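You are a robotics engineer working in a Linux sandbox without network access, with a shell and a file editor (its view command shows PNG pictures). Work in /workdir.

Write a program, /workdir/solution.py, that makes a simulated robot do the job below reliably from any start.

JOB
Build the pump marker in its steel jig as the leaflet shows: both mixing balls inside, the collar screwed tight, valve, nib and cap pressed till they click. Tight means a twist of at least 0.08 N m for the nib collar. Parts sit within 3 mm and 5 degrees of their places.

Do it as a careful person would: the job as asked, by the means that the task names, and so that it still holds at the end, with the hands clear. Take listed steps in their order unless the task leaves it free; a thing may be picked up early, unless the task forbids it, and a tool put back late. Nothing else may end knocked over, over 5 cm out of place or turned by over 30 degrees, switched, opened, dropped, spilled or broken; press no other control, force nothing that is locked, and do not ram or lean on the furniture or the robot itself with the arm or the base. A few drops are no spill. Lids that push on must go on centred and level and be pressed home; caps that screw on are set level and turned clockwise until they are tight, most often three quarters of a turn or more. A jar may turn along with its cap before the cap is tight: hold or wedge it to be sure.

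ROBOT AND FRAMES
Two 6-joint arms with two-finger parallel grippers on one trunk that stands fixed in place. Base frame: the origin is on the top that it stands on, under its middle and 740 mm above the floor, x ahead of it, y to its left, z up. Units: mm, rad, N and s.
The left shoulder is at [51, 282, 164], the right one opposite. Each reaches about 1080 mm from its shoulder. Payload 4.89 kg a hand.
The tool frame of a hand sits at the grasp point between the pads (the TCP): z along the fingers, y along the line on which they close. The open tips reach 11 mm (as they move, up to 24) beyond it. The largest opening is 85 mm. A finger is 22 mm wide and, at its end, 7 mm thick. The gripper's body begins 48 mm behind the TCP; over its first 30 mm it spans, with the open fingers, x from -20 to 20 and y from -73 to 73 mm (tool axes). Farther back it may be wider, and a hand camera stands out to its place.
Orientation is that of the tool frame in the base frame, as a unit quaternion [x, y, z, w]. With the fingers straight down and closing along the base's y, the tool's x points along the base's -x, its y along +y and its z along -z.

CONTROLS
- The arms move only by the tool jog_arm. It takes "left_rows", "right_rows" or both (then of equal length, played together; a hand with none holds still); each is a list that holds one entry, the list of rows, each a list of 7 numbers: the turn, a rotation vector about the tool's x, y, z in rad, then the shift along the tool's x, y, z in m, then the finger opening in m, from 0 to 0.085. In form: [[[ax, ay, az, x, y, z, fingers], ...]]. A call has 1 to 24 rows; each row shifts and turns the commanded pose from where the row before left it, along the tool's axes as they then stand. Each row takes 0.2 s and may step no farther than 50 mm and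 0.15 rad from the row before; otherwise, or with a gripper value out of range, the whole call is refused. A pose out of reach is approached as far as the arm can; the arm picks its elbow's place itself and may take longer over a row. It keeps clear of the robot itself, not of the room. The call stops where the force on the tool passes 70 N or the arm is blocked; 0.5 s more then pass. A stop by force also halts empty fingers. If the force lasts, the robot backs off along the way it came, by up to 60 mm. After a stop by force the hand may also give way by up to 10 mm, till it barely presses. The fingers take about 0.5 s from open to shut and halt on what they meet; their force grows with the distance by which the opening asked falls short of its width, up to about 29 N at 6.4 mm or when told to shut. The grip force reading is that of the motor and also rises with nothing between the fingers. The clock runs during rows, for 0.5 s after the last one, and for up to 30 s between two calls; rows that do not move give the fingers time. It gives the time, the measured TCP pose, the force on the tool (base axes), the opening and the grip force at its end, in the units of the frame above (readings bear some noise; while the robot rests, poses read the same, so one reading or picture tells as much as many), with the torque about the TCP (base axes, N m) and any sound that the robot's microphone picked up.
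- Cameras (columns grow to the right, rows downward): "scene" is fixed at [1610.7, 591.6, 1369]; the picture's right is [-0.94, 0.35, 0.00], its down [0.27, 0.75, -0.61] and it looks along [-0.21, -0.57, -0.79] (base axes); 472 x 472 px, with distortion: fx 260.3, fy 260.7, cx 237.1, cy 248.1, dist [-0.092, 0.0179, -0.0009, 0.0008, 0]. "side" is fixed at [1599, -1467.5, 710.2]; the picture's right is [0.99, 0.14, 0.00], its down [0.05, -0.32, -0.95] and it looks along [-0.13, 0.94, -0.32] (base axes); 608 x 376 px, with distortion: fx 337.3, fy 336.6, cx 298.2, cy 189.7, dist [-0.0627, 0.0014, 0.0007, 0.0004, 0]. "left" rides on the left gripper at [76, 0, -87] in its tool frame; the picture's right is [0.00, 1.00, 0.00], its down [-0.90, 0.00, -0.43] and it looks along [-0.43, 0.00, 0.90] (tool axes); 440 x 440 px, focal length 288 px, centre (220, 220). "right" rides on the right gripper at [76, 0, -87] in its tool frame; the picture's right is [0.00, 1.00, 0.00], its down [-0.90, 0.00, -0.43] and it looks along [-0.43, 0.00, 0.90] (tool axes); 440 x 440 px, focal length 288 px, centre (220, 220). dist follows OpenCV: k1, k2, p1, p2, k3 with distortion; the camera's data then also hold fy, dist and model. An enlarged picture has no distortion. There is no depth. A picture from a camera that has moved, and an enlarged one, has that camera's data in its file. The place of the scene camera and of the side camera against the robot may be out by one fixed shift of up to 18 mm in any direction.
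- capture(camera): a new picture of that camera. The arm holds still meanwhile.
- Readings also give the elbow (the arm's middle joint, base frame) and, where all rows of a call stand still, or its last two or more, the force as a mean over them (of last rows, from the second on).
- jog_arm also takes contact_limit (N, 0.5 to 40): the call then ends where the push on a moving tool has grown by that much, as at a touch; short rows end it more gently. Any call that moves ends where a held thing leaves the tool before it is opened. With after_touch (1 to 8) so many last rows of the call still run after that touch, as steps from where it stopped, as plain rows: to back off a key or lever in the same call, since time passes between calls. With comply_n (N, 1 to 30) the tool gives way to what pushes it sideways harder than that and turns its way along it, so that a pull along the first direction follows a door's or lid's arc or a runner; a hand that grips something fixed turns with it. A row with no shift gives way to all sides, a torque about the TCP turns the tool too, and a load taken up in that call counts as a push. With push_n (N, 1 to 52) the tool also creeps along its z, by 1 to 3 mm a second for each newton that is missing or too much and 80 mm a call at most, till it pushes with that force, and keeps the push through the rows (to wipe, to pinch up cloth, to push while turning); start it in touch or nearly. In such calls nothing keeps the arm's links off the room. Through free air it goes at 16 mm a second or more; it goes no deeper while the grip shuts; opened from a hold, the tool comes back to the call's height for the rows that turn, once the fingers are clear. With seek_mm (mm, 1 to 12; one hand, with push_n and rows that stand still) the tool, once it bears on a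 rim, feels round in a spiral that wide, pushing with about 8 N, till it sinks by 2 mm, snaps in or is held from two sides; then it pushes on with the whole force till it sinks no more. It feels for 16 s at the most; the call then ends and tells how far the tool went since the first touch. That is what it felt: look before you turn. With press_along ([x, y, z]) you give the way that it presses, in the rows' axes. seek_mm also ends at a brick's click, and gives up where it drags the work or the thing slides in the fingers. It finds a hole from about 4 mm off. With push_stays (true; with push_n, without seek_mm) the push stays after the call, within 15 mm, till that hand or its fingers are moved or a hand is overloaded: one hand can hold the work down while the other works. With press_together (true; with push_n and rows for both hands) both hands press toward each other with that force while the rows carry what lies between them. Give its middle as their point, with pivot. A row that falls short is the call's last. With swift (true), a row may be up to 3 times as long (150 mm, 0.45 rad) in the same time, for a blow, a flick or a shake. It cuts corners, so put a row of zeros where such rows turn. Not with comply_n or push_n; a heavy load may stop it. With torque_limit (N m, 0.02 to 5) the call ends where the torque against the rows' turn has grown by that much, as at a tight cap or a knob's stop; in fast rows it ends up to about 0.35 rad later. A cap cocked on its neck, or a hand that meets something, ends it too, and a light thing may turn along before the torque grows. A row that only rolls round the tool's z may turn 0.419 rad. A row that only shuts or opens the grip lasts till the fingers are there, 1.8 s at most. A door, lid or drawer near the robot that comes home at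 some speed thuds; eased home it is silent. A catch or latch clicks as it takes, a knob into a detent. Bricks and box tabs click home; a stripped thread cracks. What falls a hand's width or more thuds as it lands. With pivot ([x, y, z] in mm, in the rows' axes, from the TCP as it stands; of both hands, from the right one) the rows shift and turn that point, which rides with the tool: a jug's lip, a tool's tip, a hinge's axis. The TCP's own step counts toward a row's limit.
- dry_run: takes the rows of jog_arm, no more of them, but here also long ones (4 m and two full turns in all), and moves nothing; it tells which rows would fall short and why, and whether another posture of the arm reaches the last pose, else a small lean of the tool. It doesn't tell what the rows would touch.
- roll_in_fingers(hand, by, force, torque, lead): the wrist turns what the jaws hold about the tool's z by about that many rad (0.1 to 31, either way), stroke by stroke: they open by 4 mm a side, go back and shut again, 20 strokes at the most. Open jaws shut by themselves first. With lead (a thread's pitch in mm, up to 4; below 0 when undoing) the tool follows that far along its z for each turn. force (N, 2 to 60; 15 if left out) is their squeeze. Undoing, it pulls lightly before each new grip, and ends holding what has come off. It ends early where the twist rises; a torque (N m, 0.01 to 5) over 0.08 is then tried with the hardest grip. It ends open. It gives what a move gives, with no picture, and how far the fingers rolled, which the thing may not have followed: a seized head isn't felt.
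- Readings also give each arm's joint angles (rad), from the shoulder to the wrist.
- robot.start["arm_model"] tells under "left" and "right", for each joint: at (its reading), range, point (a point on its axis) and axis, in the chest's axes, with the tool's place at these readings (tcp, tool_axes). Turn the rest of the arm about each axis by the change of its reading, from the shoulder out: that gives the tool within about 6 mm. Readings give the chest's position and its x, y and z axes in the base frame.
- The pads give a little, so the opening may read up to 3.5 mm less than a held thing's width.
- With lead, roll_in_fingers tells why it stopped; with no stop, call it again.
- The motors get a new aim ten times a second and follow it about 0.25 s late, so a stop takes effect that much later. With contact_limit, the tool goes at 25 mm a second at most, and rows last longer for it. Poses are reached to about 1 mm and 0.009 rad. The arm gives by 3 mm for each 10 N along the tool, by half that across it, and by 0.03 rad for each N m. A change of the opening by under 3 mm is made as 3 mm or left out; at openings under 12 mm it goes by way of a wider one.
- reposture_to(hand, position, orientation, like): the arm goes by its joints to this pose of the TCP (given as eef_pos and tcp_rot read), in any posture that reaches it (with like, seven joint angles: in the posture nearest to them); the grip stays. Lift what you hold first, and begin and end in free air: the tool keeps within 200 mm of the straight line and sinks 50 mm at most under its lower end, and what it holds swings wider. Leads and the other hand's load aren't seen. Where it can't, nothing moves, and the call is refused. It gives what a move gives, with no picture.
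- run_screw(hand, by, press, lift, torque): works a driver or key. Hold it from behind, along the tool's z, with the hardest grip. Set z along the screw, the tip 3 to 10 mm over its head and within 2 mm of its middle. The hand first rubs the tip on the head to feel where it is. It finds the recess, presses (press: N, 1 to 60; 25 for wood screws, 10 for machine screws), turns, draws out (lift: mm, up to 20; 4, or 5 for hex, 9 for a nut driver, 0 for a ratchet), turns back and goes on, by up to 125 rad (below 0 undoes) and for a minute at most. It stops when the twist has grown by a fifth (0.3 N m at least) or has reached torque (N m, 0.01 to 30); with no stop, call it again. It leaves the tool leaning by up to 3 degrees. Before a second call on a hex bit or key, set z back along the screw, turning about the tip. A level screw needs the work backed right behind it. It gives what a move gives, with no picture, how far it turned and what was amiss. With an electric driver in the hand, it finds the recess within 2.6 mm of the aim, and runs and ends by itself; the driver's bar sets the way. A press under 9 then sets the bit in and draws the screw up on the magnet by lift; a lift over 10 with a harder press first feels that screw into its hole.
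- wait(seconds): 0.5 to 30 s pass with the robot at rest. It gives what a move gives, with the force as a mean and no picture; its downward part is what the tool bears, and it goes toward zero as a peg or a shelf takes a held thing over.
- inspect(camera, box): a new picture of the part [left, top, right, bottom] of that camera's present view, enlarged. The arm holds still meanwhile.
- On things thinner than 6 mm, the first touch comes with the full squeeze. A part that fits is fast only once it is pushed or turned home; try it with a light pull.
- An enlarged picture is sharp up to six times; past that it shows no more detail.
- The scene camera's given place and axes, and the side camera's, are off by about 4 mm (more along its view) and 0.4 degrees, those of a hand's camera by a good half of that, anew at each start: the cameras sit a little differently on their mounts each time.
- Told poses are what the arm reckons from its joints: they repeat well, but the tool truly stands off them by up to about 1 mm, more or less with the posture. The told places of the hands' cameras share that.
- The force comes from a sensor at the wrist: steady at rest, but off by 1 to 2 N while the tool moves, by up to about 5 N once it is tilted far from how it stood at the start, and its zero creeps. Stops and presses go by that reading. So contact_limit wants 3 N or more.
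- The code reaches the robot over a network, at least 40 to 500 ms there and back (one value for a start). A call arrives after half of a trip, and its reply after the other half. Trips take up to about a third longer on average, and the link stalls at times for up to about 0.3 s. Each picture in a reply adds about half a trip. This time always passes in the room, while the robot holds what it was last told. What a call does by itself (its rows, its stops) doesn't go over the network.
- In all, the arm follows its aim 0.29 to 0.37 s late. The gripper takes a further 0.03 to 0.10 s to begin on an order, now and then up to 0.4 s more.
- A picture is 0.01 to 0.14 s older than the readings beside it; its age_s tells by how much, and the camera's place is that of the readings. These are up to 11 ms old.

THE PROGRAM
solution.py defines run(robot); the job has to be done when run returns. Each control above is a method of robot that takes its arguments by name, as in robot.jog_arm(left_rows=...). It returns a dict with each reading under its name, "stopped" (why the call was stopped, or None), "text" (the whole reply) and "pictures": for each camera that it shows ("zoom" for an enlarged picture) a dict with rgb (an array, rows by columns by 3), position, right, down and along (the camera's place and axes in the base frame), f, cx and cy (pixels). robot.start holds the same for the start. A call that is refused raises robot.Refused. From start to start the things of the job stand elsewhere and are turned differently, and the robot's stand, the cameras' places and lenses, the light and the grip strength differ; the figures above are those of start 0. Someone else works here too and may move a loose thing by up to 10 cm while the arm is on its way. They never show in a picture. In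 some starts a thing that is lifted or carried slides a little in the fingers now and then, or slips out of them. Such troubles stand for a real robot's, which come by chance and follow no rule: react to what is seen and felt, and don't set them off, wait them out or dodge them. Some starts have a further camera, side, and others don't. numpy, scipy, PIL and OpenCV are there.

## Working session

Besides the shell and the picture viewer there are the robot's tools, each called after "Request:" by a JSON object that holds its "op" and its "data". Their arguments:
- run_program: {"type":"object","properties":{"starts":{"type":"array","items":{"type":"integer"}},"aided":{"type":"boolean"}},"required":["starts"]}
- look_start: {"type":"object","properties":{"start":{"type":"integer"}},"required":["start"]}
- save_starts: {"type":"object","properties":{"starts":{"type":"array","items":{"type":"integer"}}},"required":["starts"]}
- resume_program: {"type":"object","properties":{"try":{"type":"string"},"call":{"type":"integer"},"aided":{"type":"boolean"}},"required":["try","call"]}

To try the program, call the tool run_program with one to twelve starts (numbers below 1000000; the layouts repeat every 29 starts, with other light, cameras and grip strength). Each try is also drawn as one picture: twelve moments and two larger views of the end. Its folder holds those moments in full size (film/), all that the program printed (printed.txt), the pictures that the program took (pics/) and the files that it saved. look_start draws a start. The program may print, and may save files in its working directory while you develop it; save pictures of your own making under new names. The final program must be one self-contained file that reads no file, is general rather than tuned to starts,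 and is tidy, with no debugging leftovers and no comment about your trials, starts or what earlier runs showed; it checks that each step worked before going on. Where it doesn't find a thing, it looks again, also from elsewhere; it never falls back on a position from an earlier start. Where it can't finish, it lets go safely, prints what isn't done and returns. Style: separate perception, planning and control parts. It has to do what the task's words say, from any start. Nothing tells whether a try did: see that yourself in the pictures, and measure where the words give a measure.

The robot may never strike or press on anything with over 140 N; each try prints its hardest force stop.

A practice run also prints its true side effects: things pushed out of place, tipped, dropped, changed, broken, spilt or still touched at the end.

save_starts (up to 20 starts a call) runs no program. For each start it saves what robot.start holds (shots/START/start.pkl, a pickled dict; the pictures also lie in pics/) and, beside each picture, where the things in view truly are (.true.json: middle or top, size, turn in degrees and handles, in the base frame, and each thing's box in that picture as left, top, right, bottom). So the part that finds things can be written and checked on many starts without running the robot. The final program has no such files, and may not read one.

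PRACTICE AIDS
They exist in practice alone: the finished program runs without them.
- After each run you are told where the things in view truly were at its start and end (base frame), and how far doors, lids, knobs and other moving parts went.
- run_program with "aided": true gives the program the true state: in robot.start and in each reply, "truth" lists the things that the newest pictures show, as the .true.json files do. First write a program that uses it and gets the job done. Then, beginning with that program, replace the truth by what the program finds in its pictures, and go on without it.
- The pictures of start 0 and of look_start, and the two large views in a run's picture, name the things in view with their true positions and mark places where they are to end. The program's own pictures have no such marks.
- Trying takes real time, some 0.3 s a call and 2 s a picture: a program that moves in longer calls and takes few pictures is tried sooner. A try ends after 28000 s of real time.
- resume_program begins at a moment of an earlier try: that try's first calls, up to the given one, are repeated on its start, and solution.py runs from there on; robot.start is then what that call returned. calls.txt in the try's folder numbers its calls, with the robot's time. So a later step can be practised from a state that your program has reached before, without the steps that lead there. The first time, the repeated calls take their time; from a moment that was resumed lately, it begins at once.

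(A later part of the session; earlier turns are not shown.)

View /workdir/v/a.jpg

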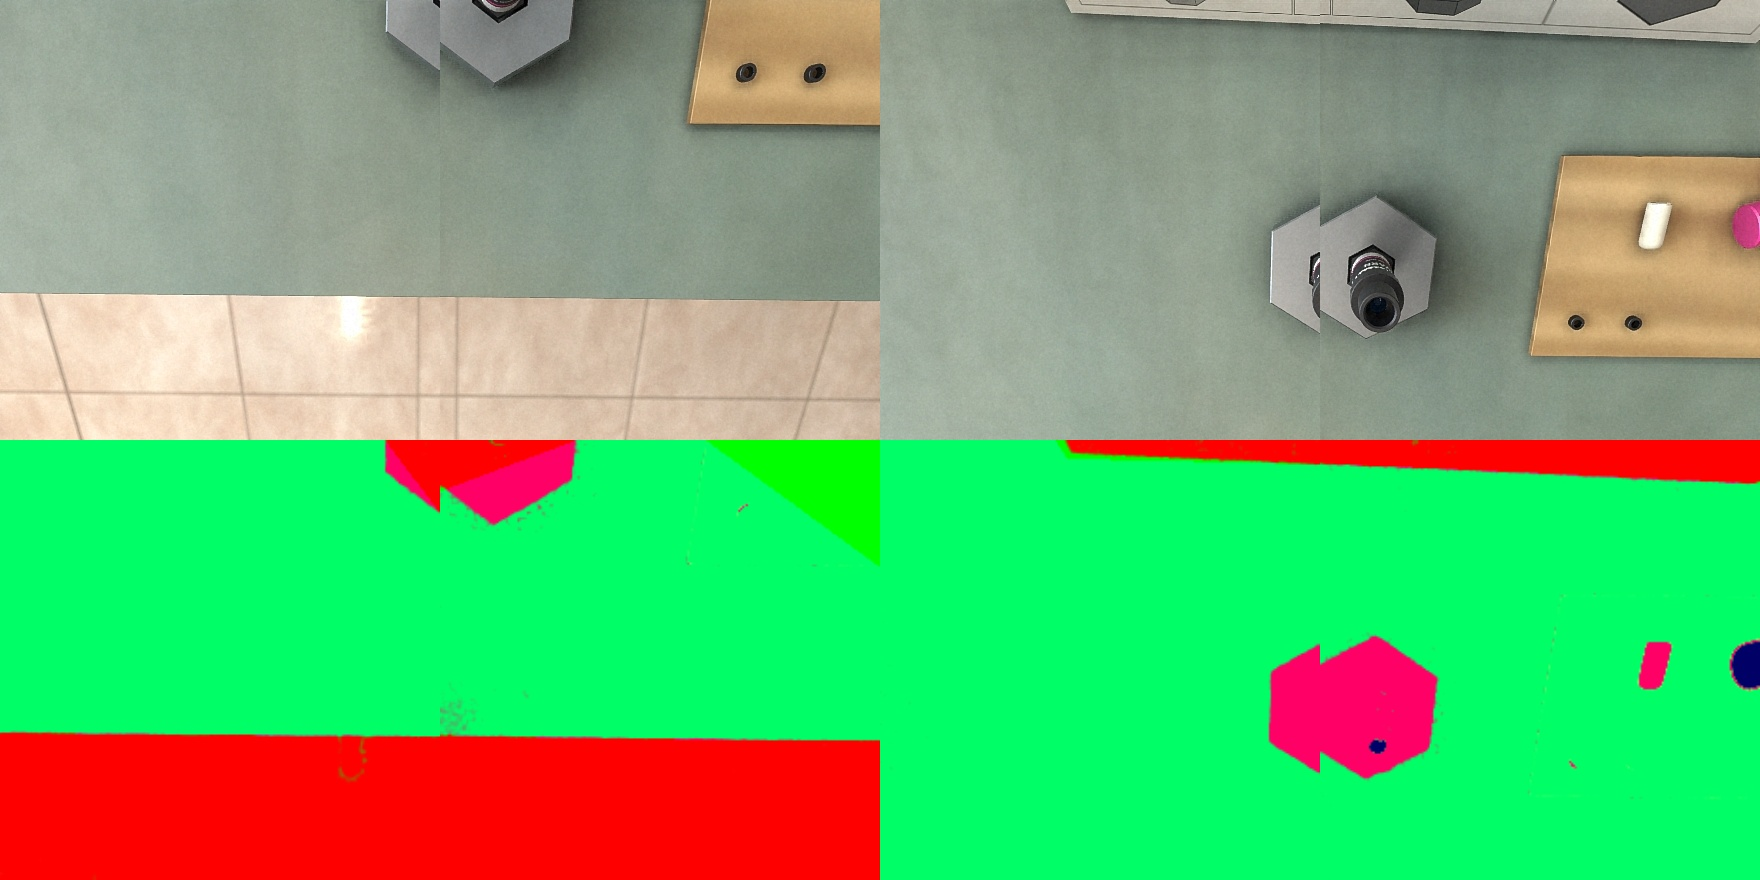

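```bash
cd /workdir && cat src/22_search.py && cat t31.py && grep -n "plan_release(self.world" src/60_job.py
```

```text
def ramp(values, none, full):
    return np.clip((values - none) / (full - none), 0, 1).astype(np.float32)


def tones(rgb):
    """Each pixel's warmth (red over blue), greenness and lightness, as logarithms that a colour cast only shifts."""
    red, green, blue = np.moveaxis(np.log(cv2.GaussianBlur(rgb.astype(np.float32), (0, 0), 0.6) + 8), -1, 0)
    return red - blue, green - (red + blue) / 2, blue


def bench_tone(views):
    """The bench's warmth and greenness: the commonest in these pictures, leaning to the greener."""
    warm, green, _ = (np.ravel(tone) for tone in tones(np.vstack([view.reduced(4).rgb for view in views])))
    counts, warms, greens = np.histogram2d(warm, green, (np.arange(-0.6, 0.45, 0.02), np.arange(-0.1, 0.3, 0.005)))
    counts = ndimage.gaussian_filter(counts, 2) * np.exp(15 * greens[:-1])
    i, j = np.unravel_index(counts.argmax(), counts.shape)
    return warms[i] + 0.01, greens[j] + 0.0025


def glints(view, cell):
    """How much lighter each pixel is than all that lies round it at a ball's radius; `cell` is a pixel's size."""
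    light = cv2.GaussianBlur(np.log(view.rgb[..., 2].astype(np.float32) + 8), (0, 0), 1.0 / cell)
    size = int(BALL.radius / cell)
    ring = np.abs(np.hypot(*np.mgrid[-size:size + 1, -size:size + 1]) - 0.85 * BALL.radius / cell) < 0.55
    return light - cv2.dilate(light, ring.astype(np.uint8))


class Paints:
    """How much each cell of a picture looks like each paint, from 0 to 1."""

    CELL = 1.5

    def __init__(self, view, bench):
        self.sharp = view
        self.view = view.reduced(self.CELL * view.f / view.eye[2])
        warm, green, light = tones(self.view.rgb)
        warm, green = warm - bench[0], green - bench[1]
        plain = (np.abs(warm) < 0.12) & (np.abs(green) < 0.03)
        if plain.mean() > 0.1:
            warm, green = warm - np.median(warm[plain]), green - np.median(green[plain])
        pink, blue = ramp(green, -0.3, -0.55), ramp(warm, -0.28, -0.5)
        wood = ramp(warm, 0.27, 0.42) * ramp(green, -0.16, -0.08)
        grey = ramp(green, -0.02, -0.055) * (1 - np.maximum.reduce([pink, blue, wood]))
        top = (1 - np.maximum.reduce([pink, blue, wood, grey])) * ramp(green, 0.12, 0.06)
        ground = top + wood
        light = light - cv2.GaussianBlur(light * ground, (0, 0), 14) / (cv2.GaussianBlur(ground, (0, 0), 14) + 1e-6)
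        dark = np.maximum(grey, ramp(light, -0.6, -1.0))
        self.maps = {"pink": pink, "blue": blue, "wood": wood, "ground": ground, "steel": grey,
                     "black": dark * ramp(light, 0.1, -0.3), "white": grey * ramp(light, -0.3, 0.3)}
        self.maps["glint"] = glints(self.view, self.CELL)
        self.in_sight = ~self.view.behind_hands(self.view.on_level(self.cells(), 0).reshape(-1, 3)).reshape(top.shape)
        wide = cv2.morphologyEx(((top > 0.6) & self.in_sight).astype(np.uint8), cv2.MORPH_OPEN, np.ones((9, 9)))
        self.on_bench = self.hull(np.argwhere(wide)[:, ::-1]) & self.in_sight

    def cells(self):
        return np.stack(np.meshgrid(*map(np.arange, self.view.size)), axis=-1)

    def hull(self, pixels):
        mask = np.zeros(self.view.size[::-1], np.uint8)
        if len(pixels):
            cv2.fillConvexPoly(mask, cv2.convexHull(np.round(np.clip(pixels, -4000, 4000)).astype(np.int32)), 1)
        return mask > 0

    def explain(self, thing):
        """Takes a known thing out of the picture, so that nothing else is found in its place."""
        if thing.shape is LEAFLET:
            self.on_bench &= ~self.hull(self.view.project(carry(thing.pose, LEAFLET.corners)))
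        elif isinstance(thing.shape, Shape):
            mask = np.any([self.hull(band) for band, _ in band_outlines(self.view, thing)], axis=0)
            mask = ndimage.binary_dilation(mask)
            for paint, values in self.maps.items():
                values[mask] = paint == "ground"

    def spots(self, shape, count):
        """The likeliest cells to belong to this shape: (likelihood, pixel)."""
        values = np.max([self.maps[paint] for *_, paint in shape.bands], axis=0) * self.on_bench
        size = 0.5 * shape.radius / self.CELL
        blob = cv2.GaussianBlur(values, (0, 0), size) - 0.5 * cv2.GaussianBlur(values, (0, 0), 2.5 * size)
        peaks = (blob == ndimage.maximum_filter(blob, 1 + int(2 * shape.reach / self.CELL))) & (blob > 0.1)
        return sorted(((blob[row, column], np.array([column, row], float)) for row, column in np.argwhere(peaks)),
                      key=lambda spot: -spot[0])[:count]

    def match(self, thing, slack):
        """How well the thing's paints, with ground round them, fit within `slack` mm: (score, shift in cells)."""
        bands = band_outlines(self.view, thing)
        every = np.concatenate([band for band, _ in bands])
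        corner = np.floor(every.min(axis=0)).astype(int) - 5
        labels = np.zeros((np.ceil(every.max(axis=0)).astype(int) + 6 - corner)[::-1], np.uint8)
        names = sorted({paint for _, paint in bands})
        for band, paint in bands:
            cv2.fillConvexPoly(labels, cv2.convexHull(np.round(8 * (band - corner)).astype(np.int32)),
                               1 + names.index(paint), cv2.LINE_8, 3)
        inside = labels > 0
        around = cv2.dilate(labels, np.ones((7, 7))) > cv2.dilate(labels, np.ones((3, 3)))
        layers = [(name, 0.7 * (labels == 1 + i) / inside.sum()) for i, name in enumerate(names)]
        reach = int(slack / self.CELL)
        size = tuple(int(side + 2 * reach) for side in labels.shape[::-1])
        cut = np.array([[1, 0, reach - corner[0]], [0, 1, reach - corner[1]]], float)
        scores = sum(cv2.matchTemplate(cv2.warpAffine(self.maps[name], cut, size, flags=cv2.INTER_NEAREST),
                                       weights.astype(np.float32), cv2.TM_CCORR)
                     for name, weights in layers + [("ground", 0.3 * around / around.sum())])
        _, best, _, place = cv2.minMaxLoc(scores)
        return best, np.array(place) - reach


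def band_outlines(view, thing):
    """The pixels that span each band of a thing, with its paint, from the farthest band to the nearest."""
    bands = [(view.project(carry(thing.pose, points)), paint) for points, paint in thing.shape.band_corners]
    return bands if thing.axis @ (view.eye - thing.position) > 0 else bands[::-1]


def ground_level(board, points):
    """The height of the bench or the board under these points."""
    if board is None:
        return np.zeros(len(points))
    return BOARD_TOP * (np.abs(carry(inverse(board.pose), points)[:, :2]) < BOARD.corners[2, :2]).all(axis=1)


def resting(shape, rotation, view, pixel, board):
    """A thing that is turned this way, lies on the ground and has its middle at this pixel."""
    skin = shape.coarse_skin @ rotation.T
    position = view.on_level(pixel, shape.radius)
    for _ in range(2):
        position = view.on_level(pixel, (ground_level(board, skin + position) - skin[:, 2]).max())
    return Thing(shape, frame(rotation, position))


def grounded(thing, board):
    """The thing's pose, set right on the ground if it is nearly there."""
    skin = carry(thing.pose, thing.shape.skin(1.5)[0])
    lift = (ground_level(board, skin) - skin[:, 2]).max()
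    return raised(thing.pose, lift) if abs(lift) < 2.5 else thing.pose


def rest_rotations(shape, tilt):
    """The ways to turn a shape that rests at this tilt."""
    count = 24 if math.sin(tilt) > 0.1 else 4 if shape.six_sided else 1
    return [tipped(tilt, towards) for towards in np.arange(count) * math.pi / 12]


def refit(thing, views, others=(), slack=3.0, samples=50):
    """The thing with its edges fitted to the views that show it; its score is the share of edges borne out."""
    views = [view for view in views if view.shows(thing.position)]
    if not views:
        return None
    sights = [Sight(view, thing.shape, others) for view in views]
    lean = 0.002 if abs(thing.axis[2]) > 0.99 else 0.07 * slack
    spread = [slack, slack, slack if len(views) > 1 else 1.0, lean, lean, 0.1 if thing.shape.six_sided else 1e-3]
    finest = min(np.linalg.norm(view.eye - thing.position) / view.f for view in views)
    widths = [width for width in (4, 2.8, 2, 1.4, 1, 0.7, 0.5, 0.35, 0.25) if 0.8 * finest < width <= slack]

    def moved(x):
        return shift(*x[:3]) @ thing.pose @ frame(turn(x[3:]))

    x, shares = fit_edges(sights, lambda x: [inverse(view.pose) @ moved(x) for view in views], spread,
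                          widths + widths[-1:], samples=samples)
    return Thing(thing.shape, moved(x), float(np.mean(shares)))


def guesses_at(shape, paints, pixel, board):
    """The few ways to rest near this pixel that match the paints best, the best one first."""
    kept = []
    for tilt in shape.rests + shape.leans:
        guesses = []
        for rotation in rest_rotations(shape, tilt):
            score, offset = paints.match(resting(shape, rotation, paints.view, pixel, board), shape.reach)
            guesses.append(replace(resting(shape, rotation, paints.view, pixel + offset, board), score=score))
        guesses.sort(key=lambda guess: -guess.score)
        kept += guesses[:1] + [guess for guess in guesses if angle_between(guess.axis, guesses[0].axis) > 1.5][:1]
    kept.sort(key=lambda guess: -guess.score)
    return [guess for guess in kept if guess.score > kept[0].score - 0.2]


def search(shape, pictures, board, others):
    """The things of this shape that the pictures seem to show, the likeliest first."""
    spots = sorted(((likelihood, paints, pixel) for paints in pictures for likelihood, pixel in paints.spots(shape, 4)),
                   key=lambda spot: -spot[0])[:8]
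    views, found = [paints.sharp for paints in pictures], []
    for guesses, paints in sorted(((guesses_at(shape, paints, pixel, board), paints) for _, paints, pixel in spots),
                                  key=lambda item: -item[0][0].score):
        if guesses[0].score < 0.4 or any(apart(guesses[0].pose, thing.pose)[0] < 1.6 * shape.radius for thing in found):
            continue
        fits = [fit for guess in guesses for fit in [refit(guess, views, others)] if fit is not None]
        for fit in fits:
            fit.score *= paints.match(fit, 2)[0]
        if fits:
            found.append(max(fits, key=lambda fit: fit.score))
    return sorted(found, key=lambda thing: -thing.score)


def search_balls(pictures, board):
    """The glints on the bench that may be balls, the brightest first."""
    spots, found = [], []
    for paints in pictures:
        values = paints.maps["glint"] * paints.on_bench
        for row, column in np.argwhere((values == ndimage.maximum_filter(values, 7)) & (values > 0.12)):
            if paints.view.inside(np.array([column, row]), 4):
                spots.append(resting(BALL, np.eye(3), paints.view, (column, row), board))
                spots[-1].score = float(values[row, column])
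    for spot in sorted(spots, key=lambda spot: -spot.score):
        if all(np.linalg.norm((spot.position - ball.position)[:2]) > 9 for ball in found):
            found.append(spot)
    return found


def variants(thing):
    """The other ways in which a roughly known thing may lie: turned end for end, tipped, or at another height."""
    if thing.shape is BALL:
        return [shift(*thing.position[:2], level + BALL.radius) for level in (0, BOARD_TOP)]
    if thing.shape is JIG:
        return [thing.pose]
    level = unit(np.cross(UP, thing.axis))
    leans = (0, -0.35, 0.35) if abs(thing.axis[2]) < 0.99 else (0,)
    poses = [frame(turn(level * lean) @ thing.pose[:3, :3], thing.position) for lean in leans]
    if thing.shape is not BARREL:
        poses += [pose @ frame(turn([math.pi, 0, 0])) for pose in poses]
    return poses


def closer_fit(thing, views, others):
    """The best of a thing's variants in these close views, and by how much it beats those turned end for end."""
    slack = 2.0 if thing.shape is BALL else 3.0
    fits = list(filter(None, (refit(Thing(thing.shape, pose), views, others, slack, 40) for pose in variants(thing))))
    if not fits:
        return replace(thing, score=0.0), 0.0
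    best = max(fits, key=lambda fit: fit.score)
    rivals = sorted((fit for fit in fits if fit.axis @ best.axis < 0), key=lambda fit: -fit.score)[:1]
    fits = sorted((refit(fit, views, others, 0.8, 120) or fit for fit in [best] + rivals), key=lambda fit: -fit.score)
    return fits[0], fits[0].score - (fits[1].score if rivals else 0)


class Plan:
    """The bench's top, pieced together from several pictures."""

    CELL = 3.0
    LOW, HIGH = np.array([50.0, -450.0]), np.array([850.0, 600.0])

    def __init__(self, pictures):
        self.pictures = pictures

    def layer(self, paint, z):
        """+1 where any picture shows this paint, -1 where they show another, 0 where none shows the bench."""
        x, y = np.meshgrid(*(np.arange(low, high, self.CELL) for low, high in zip(self.LOW, self.HIGH)))
        best = np.full(x.shape, -2.0, np.float32)
        for paints in self.pictures:
            pixels = paints.view.project(np.stack([x, y, np.full_like(x, z)], axis=-1)).astype(np.float32)
            values = 2 * paints.maps[paint] * (paints.on_bench if paint == "wood" else 1) - 1
            values = np.where(paints.in_sight, values, -2).astype(np.float32)
            flat = cv2.remap(values, pixels[..., 0], pixels[..., 1], cv2.INTER_NEAREST, borderValue=-2)
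            best = np.maximum(best, flat)
        return np.where(best < -1.5, 0, best).astype(np.float32)

    def find(self, layer, boxes, yaws):
        """The level pose at which boxes (low, high, weight) gather most from the layer, and that share."""
        half = int(max(np.linalg.norm(np.abs([low, high]).max(axis=0)) for low, high, _ in boxes) / self.CELL) + 1
        offsets = np.stack(np.meshgrid(*[np.arange(-half, half + 1) * self.CELL] * 2), axis=-1)
        best = (-np.inf, None)
        for yaw in yaws:
            local = offsets @ turn(UP * yaw)[:2, :2]
            weights = sum(weight * (box_distance(local, low, high) < 0) for low, high, weight in boxes)
            kernel = (weights / np.abs(weights).sum()).astype(np.float32)
            _, score, _, place = cv2.minMaxLoc(cv2.filter2D(layer, -1, kernel, borderType=cv2.BORDER_CONSTANT))
            best = max(best, (score, shift(*(self.LOW + self.CELL * np.array(place))) @ spin(yaw)), key=lambda b: b[0])
        return best

    def outline(self, shape, score, pose):
        sights = [Sight(paints.sharp, shape) for paints in self.pictures]

        def moved(x):
            return pose @ shift(x[0], x[1]) @ spin(x[2])

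        fits = [fit_edges(sights, lambda x: [inverse(sight.view.pose) @ moved(x) for sight in sights], [4, 10, 0.02],
                          [2.5, 1.5, 1, 0.7], start=[0, aside, 0], samples=150) for aside in (-8, 0, 8)]
        return Thing(shape, moved(max(fits, key=lambda fit: sum(fit[1]))[0]), score)

    def board(self):
        """The board and the two rings that stand on it."""
        corner = BOARD.corners[2, :2]
        boxes = [(-corner, corner, 2), (-corner - 15, corner + 15, -1)]
        board = self.outline(BOARD, *self.find(self.layer("wood", BOARD_TOP), boxes, np.radians(np.arange(-90, 90, 3))))
        ends = [[Thing(RING, board.pose @ spin(angle) @ shift(*place)) for place in RING_PLACES]
                for angle in (0, math.pi)]
        return [board] + max(ends, key=lambda rings: sum(
            max([paints.match(ring, 5)[0] for paints in self.pictures if paints.view.shows(ring.position)], default=0)
            for ring in rings))

    def leaflet(self):
        half = LEAFLET.corners[1, 1]
        boxes = [((-25, -half), (0, half), -2), ((-25, -half - 30), (25, half + 30), 1)]
        return self.outline(LEAFLET, *self.find(self.layer("ground", 0), boxes, np.radians(np.arange(-45, 45, 1.5))))
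exec(open('dev.py').read())
from PIL import Image
fs=sorted(f for f in glob.glob('runs/070_start314/pics/*.json') if 'true' not in f)
fs=fs[-69:][:9]; print([os.path.basename(f) for f in fs])
V=[]
for f in fs:
    j=json.load(open(f)); j['rgb']=np.array(Image.open(f[:-4]+'png')); v=View(j); v.hands=[(v.told@inverse(CAMERA_MOUNT),85)]; V.append(v)
S=Survey(V,bench_tone(V))
for p in S.pictures:
    for l,px in p.spots(JIG,4):
        g=guesses_at(JIG,p,px,S.board); print(round(l,2),g[0].position,round(g[0].score,2))
print([(t.position,t.score) for t in search(JIG,S.pictures,S.board,[])])
cv2.imwrite('v/a.jpg',np.vstack([np.hstack([v.rgb for v in V[4:8]]),np.hstack([cv2.resize((np.dstack([p.maps['steel'],p.maps['ground'],p.on_bench*0.4])*255).clip(0,255).astype(np.uint8),(440,440)) for p in S.pictures[4:8]])])[...,::-1])
91:        release = rest and plan_release(self.world, load.shape, load.pose, width, [rest])
130:        release = plan_release(self.world, load.shape, load.pose, self.arm.load_width, [self.goal(step)], (), extra_cost)
```

```bash
cd /workdir && cat src/60_job.py
```

```text
# ======================================================================================================
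# The job
# ======================================================================================================

@dataclass(frozen=True)
class Step:
    """One part of the marker. Heights are those of its foot over the bench."""
    shape: Shape
    words: str
    entered: float      # under this it is guided by the part below
    rest: float         # here it comes to rest by itself
    home: float         # here it sits in the finished marker
    early: float        # it may be let go this far over its rest
    fixing: str = ""


STEPS = [Step(BARREL, "barrel in the jig", 20.0, 6.0, 6.0, 8.0),
         Step(BALL, "first ball in the barrel", 108.0, 101.0, 10.0, 6.0),
         Step(BALL, "second ball in the barrel", 108.0, 101.0, 20.0, 6.0),
         Step(VALVE, "valve pressed in", 104.4, 99.0, 92.8, 3.0, "press"),
         Step(COLLAR, "collar screwed tight", 101.5, 97.6, 91.5, 3.0, "screw"),
         Step(NIB, "nib pressed in", 126.5, 122.0, 120.8, 3.0, "press"),
         Step(CAP, "cap pressed on", 125.0, 111.5, 110.5, 8.0, "press")]

ATTEMPTS = 9
WORKING_OPENING = 45.0
WEDGING_PUSH = 10.0
HARDEST_PRESS = 55.0
THREAD_PITCH = 3.0
TIGHT_TWIST = 0.16


class Builder:
    """Puts the marker together, step by step."""

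    def __init__(self, robot):
        self.robot, self.world = robot, World()
        self.arm = Arm(robot, self.world)
        self.scout = Scout(robot, self.arm, self.world)
        self.brought = None         # the step whose part was last known to be at the stack
        self.balls_let_in = 0

    def seat(self, step, foot):
        """The pose of the step's part on the stack's axis, with its foot at this height."""
        return self.world.stack[0].pose @ shift(z=foot + (step.shape.length - JIG.length) / 2)

    def goal(self, step):
        return Goal(self.seat(step, step.rest), step.early)

    def height(self, point):
        return point[2] - self.world.stack[0].foot[2]

    def load_height(self):
        return self.height(self.arm.carried().foot)

    def off_axis(self, point):
        return float(np.linalg.norm((point - self.world.stack[0].position)[:2]))

    def take(self, part, grasp, goal):
        """Closes in on a part, looking on the way whether it is still there, and sets off with it toward the goal."""
        start, *stations, last = [inverse(part.pose) @ pose for pose in grasp.way_in()]
        LOG("  take", part.shape.name, grasp.pose[:3, 3], grasp.pose[:3, 2], grasp.pose[:3, 0], grasp.width, grasp.opening, grasp.cramped)  #DEV
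        try:
            self.arm.grip(grasp.opening)
            self.arm.go(part.pose @ start)
            self.scout.track(part)
            for station in stations + [last, last]:
                if self.arm.move([part.pose @ station], step=5, feel=5):
                    if apart(self.arm.pose, part.pose @ last)[0] > 3:
                        raise Trouble(f"the hand met something on its way to the {part.shape.name}")
                    self.arm.move([self.arm.aim @ shift(z=-1.5)])
                    self.scout.track(part)
                    break
                if self.scout.track(part) < 1.5 and station is last:
                    break
            self.arm.grasp(part, grasp)
        except Trouble:
            self.world.failed_grasps.append(grasp.pose)
            self.arm.withdraw()
            self.world.forget(part)
            raise
        way = plan_lift(self.world, replace(grasp, pose=self.arm.aim), self.arm.load_points(), goal.pose[:3, 3])
        LOG("  lift", [p[:3, 3].round().tolist() for p in way])  #DEV
        self.arm.move(way, step=15)

    def lay_down(self, rest=None):
        """Puts the held part down, at the given Goal if the hand can."""
        load, width = self.arm.load, self.arm.load_width
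        release = rest and plan_release(self.world, load.shape, load.pose, width, [rest])
        release = release or plan_set_down(self.world, load, width)
        LOG("  lay", release.pose[:3, 3], release.pose[:3, 2])  #DEV
        self.arm.go(raised(release.pose, 30))
        self.arm.move([raised(release.pose, -2)], step=2, feel=4)
        self.world.things.append(self.arm.let_go(release.opening))
        self.brought = None

    def secure(self, step):
        """Lays the step's part down in a safe place if it teeters."""
        part = self.scout.locate(step.shape)
        self.scout.look_round(part)
        plan = teeters(part, self.world.one(BOARD)) and plan_regrasp(self.world, part, [self.goal(step)])
        if plan:
            self.take(part, *plan)
            self.lay_down(plan[1])

    def fetch(self, step):
        """Gets the step's part into the hand so that it can be put on the stack; lays it down anew if need be."""
        if self.arm.load is not None:
            return
        self.brought = None
        for _ in range(4):
            part = self.scout.locate(step.shape)
            self.scout.look_round(part)
            plan = plan_fetch(self.world, part, self.goal(step))
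            if plan is None:
                self.world.forget(part)
                break
            grasp, rest = plan
            self.take(part, grasp, rest or self.goal(step))
            if rest is None:
                return
            self.lay_down(rest)
        raise Trouble(f"the {step.shape.name} lies where the fingers can't take it")

    def choose_release(self, step, extra_cost):
        """How to leave the held part on the stack."""
        load = self.arm.load
        release = plan_release(self.world, load.shape, load.pose, self.arm.load_width, [self.goal(step)], (), extra_cost)
        if release is None:
            raise Trouble(f"the {load.shape.name} sits badly in the fingers")
        return release

    def hover(self, release, gap):
        """The pose over a release at which the held part's foot is `gap` over the stack."""
        foot = Thing(self.arm.load.shape, release.pose @ self.arm.load.pose).foot[2]
        return raised(release.pose, self.world.stack_top() + gap - foot)

    def line_up(self, step):
        """Brings the held part right over the stack, first from high enough for a part that has slid down.

        Gives the release that lies straight below.
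        """
        arm, close = self.arm, False
        release = self.choose_release(step, lambda pose: blindness(self.world, pose, arm.load, arm.load_width))
        arm.go(self.hover(release, 40))
        for _ in range(7):
            self.scout.measure_load()
            part = arm.carried()
            LOG("   line", (part.foot - self.world.stack[0].position)[:2], part.foot[2], np.degrees(part.axis[:2]), TRUTH(self, part))  #DEV
            release = self.choose_release(step, lambda pose: 4 * apart(arm.aim, pose)[1])
            upright = step.shape is BALL or angle_between(part.axis, UP) < 0.025
            if close and upright and self.off_axis(part.foot) < 0.9 and apart(arm.aim, release.pose)[1] < 0.1:
                break
            if part.foot[2] < self.world.stack_top() + 2:
                arm.move([raised(arm.aim, self.world.stack_top() + 6 - part.foot[2])], step=10)
            close = min(map(arm.room, straight(arm.aim, self.hover(release, 6)))) > -ARM_GAP
            if not close:
                LOG("   far turn", apart(arm.aim, release.pose)[1])  #DEV
                arm.go(self.hover(release, 40))
            elif arm.move([self.hover(release, 6)], step=10, feel=6):
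                close = False
                arm.move([raised(arm.aim, 25)], step=10)
        if not close:
            raise Trouble(f"the {step.shape.name} can't be lined up with the stack")
        return release

    def feel_for_socket(self):
        """Turns the six-sided barrel to and fro while it is pushed on the socket's rim, till it sinks in."""
        arm, jig = self.arm, self.world.stack[0].pose
        for angle in [0.04] * 5 + [-0.04] * 10:
            if arm.pose[2, 3] - arm.aim[2, 3] < 1.5:
                return
            arm.jog([inverse(arm.aim) @ jig @ spin(angle) @ inverse(jig) @ arm.aim])
            LOG("   feel", angle, arm.pose[2, 3], arm.aim[2, 3], arm.force)  #DEV

    def wedge_in(self, step):
        """Pushes the held valve into the barrel's narrow mouth till it sticks there by itself."""
        zero = self.arm.force[2]
        for _ in range(8):
            if self.load_height() < step.rest + 0.5 or self.arm.force[2] - zero > WEDGING_PUSH:
                break
            self.arm.push(1.5)
            LOG("   wedge", self.load_height(), self.arm.force - [0, 0, zero], TRUTH(self, self.arm.carried()))  #DEV
        self.arm.relax()

    def insert(self, step, release):
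        """Lowers the held part till it rests; tells whether it went in. If it met a rim, it is lifted again."""
        over = self.hover(release, 3)
        self.arm.move([over], step=2, feel=4)
        touched = self.arm.move([raised(release.pose, 0 if step.shape is BALL else -2)], step=1.5, feel=4)
        LOG("   down", touched, self.arm.carried().foot - self.world.stack[0].position * [1, 1, 0], self.arm.force, TRUTH(self, self.arm.carried()))  #DEV
        if touched and self.load_height() > step.entered:
            self.arm.push(3)
            if step.shape.six_sided:
                self.feel_for_socket()
            self.arm.relax()
            LOG("   pushed", self.arm.carried().foot[2], self.arm.force)  #DEV
            if self.load_height() > step.entered:
                self.arm.move([raised(self.arm.aim, release.pose[2, 3] - 2 - self.arm.aim[2, 3])], step=1.5, feel=4)
                LOG("   down again", self.arm.carried().foot[2], self.arm.force)  #DEV
        if step.shape is VALVE:
            self.wedge_in(step)
        entered = self.load_height() <= step.entered
        if not entered:
            self.arm.move([raised(over, 10)], step=5)
        return entered

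    def place(self, step):
        """Leaves the held part on the stack; gives it as it was left."""
        self.brought, self.arm.heard = step, ""
        for _ in range(3):
            self.scout.watch_stack()
            release = self.line_up(step)
            if self.insert(step, release):
                return self.arm.let_go(release.opening)
        raise Trouble(f"the {step.shape.name} does not go into its place")

    def stand_over(self, height, opening):
        """Brings the fingers, straight down and this far open, to a height over the stack."""
        pose = upright_pose(self.world, self.world.stack[0].position * [1, 1, 0] + UP * height, opening)
        if pose is None:
            raise Trouble("there is no room for the hand over the jig")
        self.arm.go(pose)
        self.arm.grip(opening)

    def inspect_top(self, step, foot, highest):
        """Tells whether the step's part sits straight on the stack, with its foot at most so high; then it joins it."""
        for known in [thing for thing in self.world.things if thing.shape is step.shape]:
            self.world.forget(known)
        expected = Thing(step.shape, self.seat(step, foot))
        self.world.things.append(expected)
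        self.stand_over(expected.top[2] + 38, WORKING_OPENING)
        self.world.forget(expected)
        part = self.scout.measure_top(expected)
        if part is None or self.height(part.foot) < step.home - 3:
            return False
        LOG("  top", step.shape.name, part.foot - self.world.stack[0].position * [1, 1, 0], np.degrees(part.axis[:2]), part.score, TRUTH(self, part))  #DEV
        self.world.things.append(part)
        if self.off_axis(part.foot) < 1.8 and angle_between(part.axis, UP) < 0.12 and self.height(part.foot) <= highest:
            self.world.stack.append(part)
        return part in self.world.stack

    def press(self, step):
        """Presses the stack's top part with the shut fingertips till it clicks."""
        arm, part = self.arm, self.world.stack[-1]
        arm.grip(0)
        above, zero = arm.aim, arm.force[2]
        onto = frame(above[:3, :3], part.top + UP * tip_depth(0))
        arm.move([raised(onto, 5)], step=5, feel=4)
        if not arm.move([raised(onto, step.home - self.height(part.foot) - 5)], step=1.5, feel=4):
            arm.move([above])
            raise Trouble(f"the fingertips did not meet the {step.shape.name}")
        while "snap" not in arm.heard and arm.force[2] - zero < HARDEST_PRESS and apart(arm.aim, onto)[0] < 45:
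            arm.push(1.5)
            LOG("    press", arm.pose[2, 3] - tip_depth(0), arm.force[2] - zero)  #DEV
        arm.push(1.5)
        foot = self.height(arm.pose[:3, 3]) - tip_depth(0) - step.shape.length
        LOG("  pressed", foot, step.home, arm.heard, arm.force[2] - zero)  #DEV
        arm.move([above], step=10)
        if foot > step.home + (2.5 if "snap" in arm.heard else 0.7):
            raise Trouble(f"the {step.shape.name} did not click home")

    @contextlib.contextmanager
    def fingers_round(self, part):
        """Has the open fingers round the neck of a part on the stack, and lifts them off again afterwards."""
        low, _, radius = part.shape.holds[-1]
        round_it = frame(self.arm.aim[:3, :3], part.foot + UP * (low + 5 + tip_depth(2 * radius)))
        if self.arm.move([raised(round_it, 28), round_it], step=5, feel=5):
            raise Trouble(f"the fingers did not get round the {part.shape.name}")
        yield
        self.arm.grip(WORKING_OPENING)
        self.arm.move([raised(self.arm.aim, 45)], step=10)

    def screw(self, step):
        """Screws the stack's top part on and tries the twist. If it binds before it is down, it is undone again."""
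        arm, turned, tight = self.arm, 0.0, False
        with self.fingers_round(self.world.stack[-1]):
            while not tight and turned < 25:
                rolled, resisted = arm.roll(6.0, THREAD_PITCH, 0.12)
                turned += max(rolled, 1.0)
                LOG("   rolled", rolled, resisted, arm.pose[:3, 3], arm.force, arm.torque)  #DEV
                if resisted:
                    opening = arm.opening
                    arm.grip(0)
                    tight = arm.twist(TIGHT_TWIST)
                    arm.relax()
                    arm.grip(opening)
        down = self.inspect_top(step, step.home, step.home + 2.5)
        if tight and not down and self.world.one(step.shape) is not None:
            with self.fingers_round(self.world.one(step.shape)):
                arm.roll(-turned - 2, -THREAD_PITCH, 2 * TIGHT_TWIST)
        if not (tight and down):
            raise Trouble(f"the {step.shape.name} is not screwed tight")

    def drop_ball(self, step):
        """Lets a ball into the barrel. It must be heard to land or be seen inside, or else lie nowhere on the bench."""
        needed = sum(earlier.shape is BALL for earlier in STEPS[:STEPS.index(step) + 1])
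        if self.brought is step and self.arm.load is None and self.scout.balls_inside() >= needed:
            return
        try:
            self.fetch(step)
        except Missing:
            if max(self.balls_let_in, self.scout.balls_inside()) >= needed:
                return
            raise
        self.place(step)
        self.balls_let_in += 1
        LOG("  ball", self.arm.heard, self.scout.balls_inside())  #DEV
        if "thud" not in self.arm.heard and self.scout.balls_inside() < needed:
            raise Trouble("the ball is not to be seen in the barrel")

    def mount(self, step):
        """Sets a part on the stack, unless it already sits there, and fixes it."""
        if not (self.brought is step and self.arm.load is None and self.inspect_top(step, step.rest, step.entered)):
            self.fetch(step)
            foot = self.height(self.place(step).foot)
            if not self.inspect_top(step, min(foot, step.rest + 1), step.entered):
                raise Trouble(f"the {step.shape.name} does not sit straight on the stack")
        if step.fixing:
            getattr(self, step.fixing)(step)
        self.world.stack[-1].pose = self.seat(step, step.home)

    def free_hand(self):
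        """Puts down what the hand holds and gets clear of the things."""
        if self.arm.load is not None:
            with contextlib.suppress(Trouble):
                self.lay_down()
        self.arm.withdraw()

    def persist(self, action, *arguments):
        """Tries an action again and again till it works; a vain search of the whole bench counts threefold."""
        attempts, at_stack = 0, False
        while True:
            try:
                if at_stack:
                    self.scout.find_stack()
                return action(*arguments)
            except (Trouble, self.robot.Refused) as trouble:
                LOG("TROUBLE", str(trouble), TRUTH(self))  #DEV
                at_stack = self.brought is not None
                self.free_hand()
                attempts += 3 if isinstance(trouble, Missing) else 1
                if attempts >= ATTEMPTS:
                    raise

    def build(self, steps):
        """Does the steps in their order, and takes each one that is done off the list."""
        self.persist(self.scout.begin, [step.shape for step in steps])
        for step in steps:
            if any(teeters(part, self.world.one(BOARD)) for part in self.world.loose(step.shape)):
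                self.persist(self.secure, step)
        while steps:
            LOG("STEP", steps[0].words, self.arm.reply["time"], NOW())  #DEV
            self.persist(self.drop_ball if steps[0].shape is BALL else self.mount, steps[0])
            if steps[0].shape is BALL:
                self.scout.wanted.remove(BALL)
            steps.pop(0)


def run(robot):
    builder, steps = Builder(robot), list(STEPS)
    try:
        builder.build(steps)
    except (Trouble, robot.Refused) as trouble:
        print(f"Stopped, because {trouble}. Not done: {', '.join(step.words for step in steps)}.")
    else:
        print("The marker is built.")
    builder.free_hand()
    LOG("END", builder.arm.reply["time"], NOW())  #DEV
```

```bash
cd /workdir && cat sub.py && grep -n "class Thing" -B2 -A25 src/10_shapes.py && cat src/24_survey.py && cat t7.py
```

```text
def sub(p,a,b):
    import glob
    p=glob.glob('/workdir/src/%s*'%p)[0]
    s=open(p).read(); assert s.count(a)>=1,(p,a); open(p,'w').write(s.replace(a,b))
def rep(p,a,b,new):
    import glob
    p=glob.glob('/workdir/src/%s*'%p)[0]
    s=open(p).read(); i=s.index(a); j=s.index(b,i) if b else len(s); open(p,'w').write(s[:i]+new+s[j:])
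240-
241-@dataclass(eq=False)
242:class Thing:
243-    shape: object
244-    pose: np.ndarray
245-    score: float = 0.0
246-
247-    @property
248-    def position(self):
249-        return self.pose[:3, 3]
250-
251-    @property
252-    def axis(self):
253-        return self.pose[:3, 2]
254-
255-    @property
256-    def foot(self):
257-        return carry(self.pose, -self.shape.foot)
258-
259-    @property
260-    def top(self):
261-        return carry(self.pose, self.shape.foot)
262-
263-    def distance(self, points):
264-        """Signed distance of points (base frame) from the thing."""
265-        local = carry(inverse(self.pose), points)
266-        if self.shape is BOARD:
267-            return box_distance(local, BOARD.corners[0] - 30 * UP, BOARD.corners[2])


class Survey:
    """What a set of pictures from above shows. Each thing that is accepted is taken out of the pictures."""

    LIKELY = {JIG: 0.2, BARREL: 0.2, CAP: 0.2, VALVE: 0.2, COLLAR: 0.2, NIB: 0.33, BALL: 0.16}
    POSSIBLE = 0.12

    def __init__(self, views, tone):
        plan = Plan([Paints(view, tone) for view in views])
        widest = min(view.f for view in views)
        self.pictures = [paints for paints in plan.pictures if paints.sharp.f > 1.2 * widest] or plan.pictures
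        self.things, self.candidates = [], {}
        self.board, *rings = plan.board()
        self.accept([self.board, plan.leaflet()] + rings)

    def accept(self, things):
        self.things += things
        for thing, paints in itertools.product(things, self.pictures):
            paints.explain(thing)

    def likeliest(self, shape, count):
        """Up to so many things of this shape; less likely ones are kept among the candidates."""
        solids = [thing for thing in self.things if isinstance(thing.shape, Shape)]
        found = (search_balls(self.pictures, self.board) if shape is BALL
                 else search(shape, self.pictures, self.board, solids))
        self.candidates[shape] = [thing for thing in found if thing.score > self.POSSIBLE][:count + 2]
        for thing in self.candidates[shape]:
            thing.pose = grounded(thing, self.board)
        return [thing for thing in found if thing.score > self.LIKELY[shape]][:count]

    def find_parts(self, shapes):
        """Accepts the loose parts, the plainest to see first."""
        for shape in self.LIKELY:
            if shape in shapes:
                self.accept(self.likeliest(shape, shapes.count(shape)))
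exec(open('dev.py').read())
cv2.setNumThreads(1); SHAPES['ring']=RING
STEPS=[(BARREL,6,8),(BALL,101,6),(BALL,101,6),(VALVE,100.5,1.5),(COLLAR,97.6,3),(NIB,122,3),(CAP,111.5,8)]
FINAL={BARREL:6,VALVE:92.8,COLLAR:91.5,NIB:120.8,CAP:110.5}
def world(s):
    W=World(); W.things=[Thing(SHAPES[n],p) for n,p in pickle.load(open('v/f%d.pkl'%s,'rb'))]
    if s==125: W.things.append(Thing(BALL,shift(246,184,6)))
    if s==144: W.things.append(Thing(BALL,shift(191,232,6)))
    for t in W.things:
        if isinstance(t.shape,Shape) and t.shape is not RING:
            sk=carry(t.pose,t.shape.skin(1.5)[0]); t.pose=raised(t.pose,np.clip((ground_level(W.one(BOARD),sk)-sk[:,2]).max(),-2,2))

    W.things.append(Thing(OTHER_HAND,watching(W.one(JIG).position+UP*110))); return W
if __name__=='__main__':
  for s in [int(a) for a in sys.argv[1:]]:
    W=world(s); jig=W.one(JIG); out=str(s); t0=time.time()
    for S,foot,early in STEPS:
        part=W.one(S); goal=Goal(jig.pose@shift(z=foot+S.length/2-15),early)
        m=plan_grasp(W,part,[goal])
        for k in range(3):
            if m is not None or S is BALL: break
            t1=time.time(); rg=plan_regrasp(W,part,[goal])
            if rg is None: break
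            r=plan_release(W,S,inverse(rg[0].pose)@part.pose,rg[0].width,[rg[1]],[part]); part.pose=rg[1].pose
            out+=' |RE %.0f/%.0f t%.0f az%.0f %s %.0fs'%(math.degrees(angle_between(rg[0].pose[:3,2],-UP)),math.degrees(angle_between(r.pose[:3,2],-UP)),math.degrees(angle_between(part.axis,UP)),math.degrees(bearing(part.axis)),(part.position-W.one(BOARD).position).round(),time.time()-t1)
            m=plan_grasp(W,part,[goal])
        if m is None: out+=' |%s NONE t%.0f %s'%(S.name[:3],math.degrees(angle_between(part.axis,UP)),part.position.round())
        else:
            r=plan_release(W,S,inverse(m.pose)@part.pose,m.width,[goal],[part])
            out+=' |%s %.0f/%.0f'%(S.name[:3],math.degrees(angle_between(m.pose[:3,2],-UP)),math.degrees(angle_between(r.pose[:3,2],-UP)))
        W.things.remove(part)
        if S is not BALL: W.things.append(Thing(S,jig.pose@shift(z=FINAL[S]+S.length/2-15)))
    print(out,'%.0fs'%(time.time()-t0),flush=True)
```

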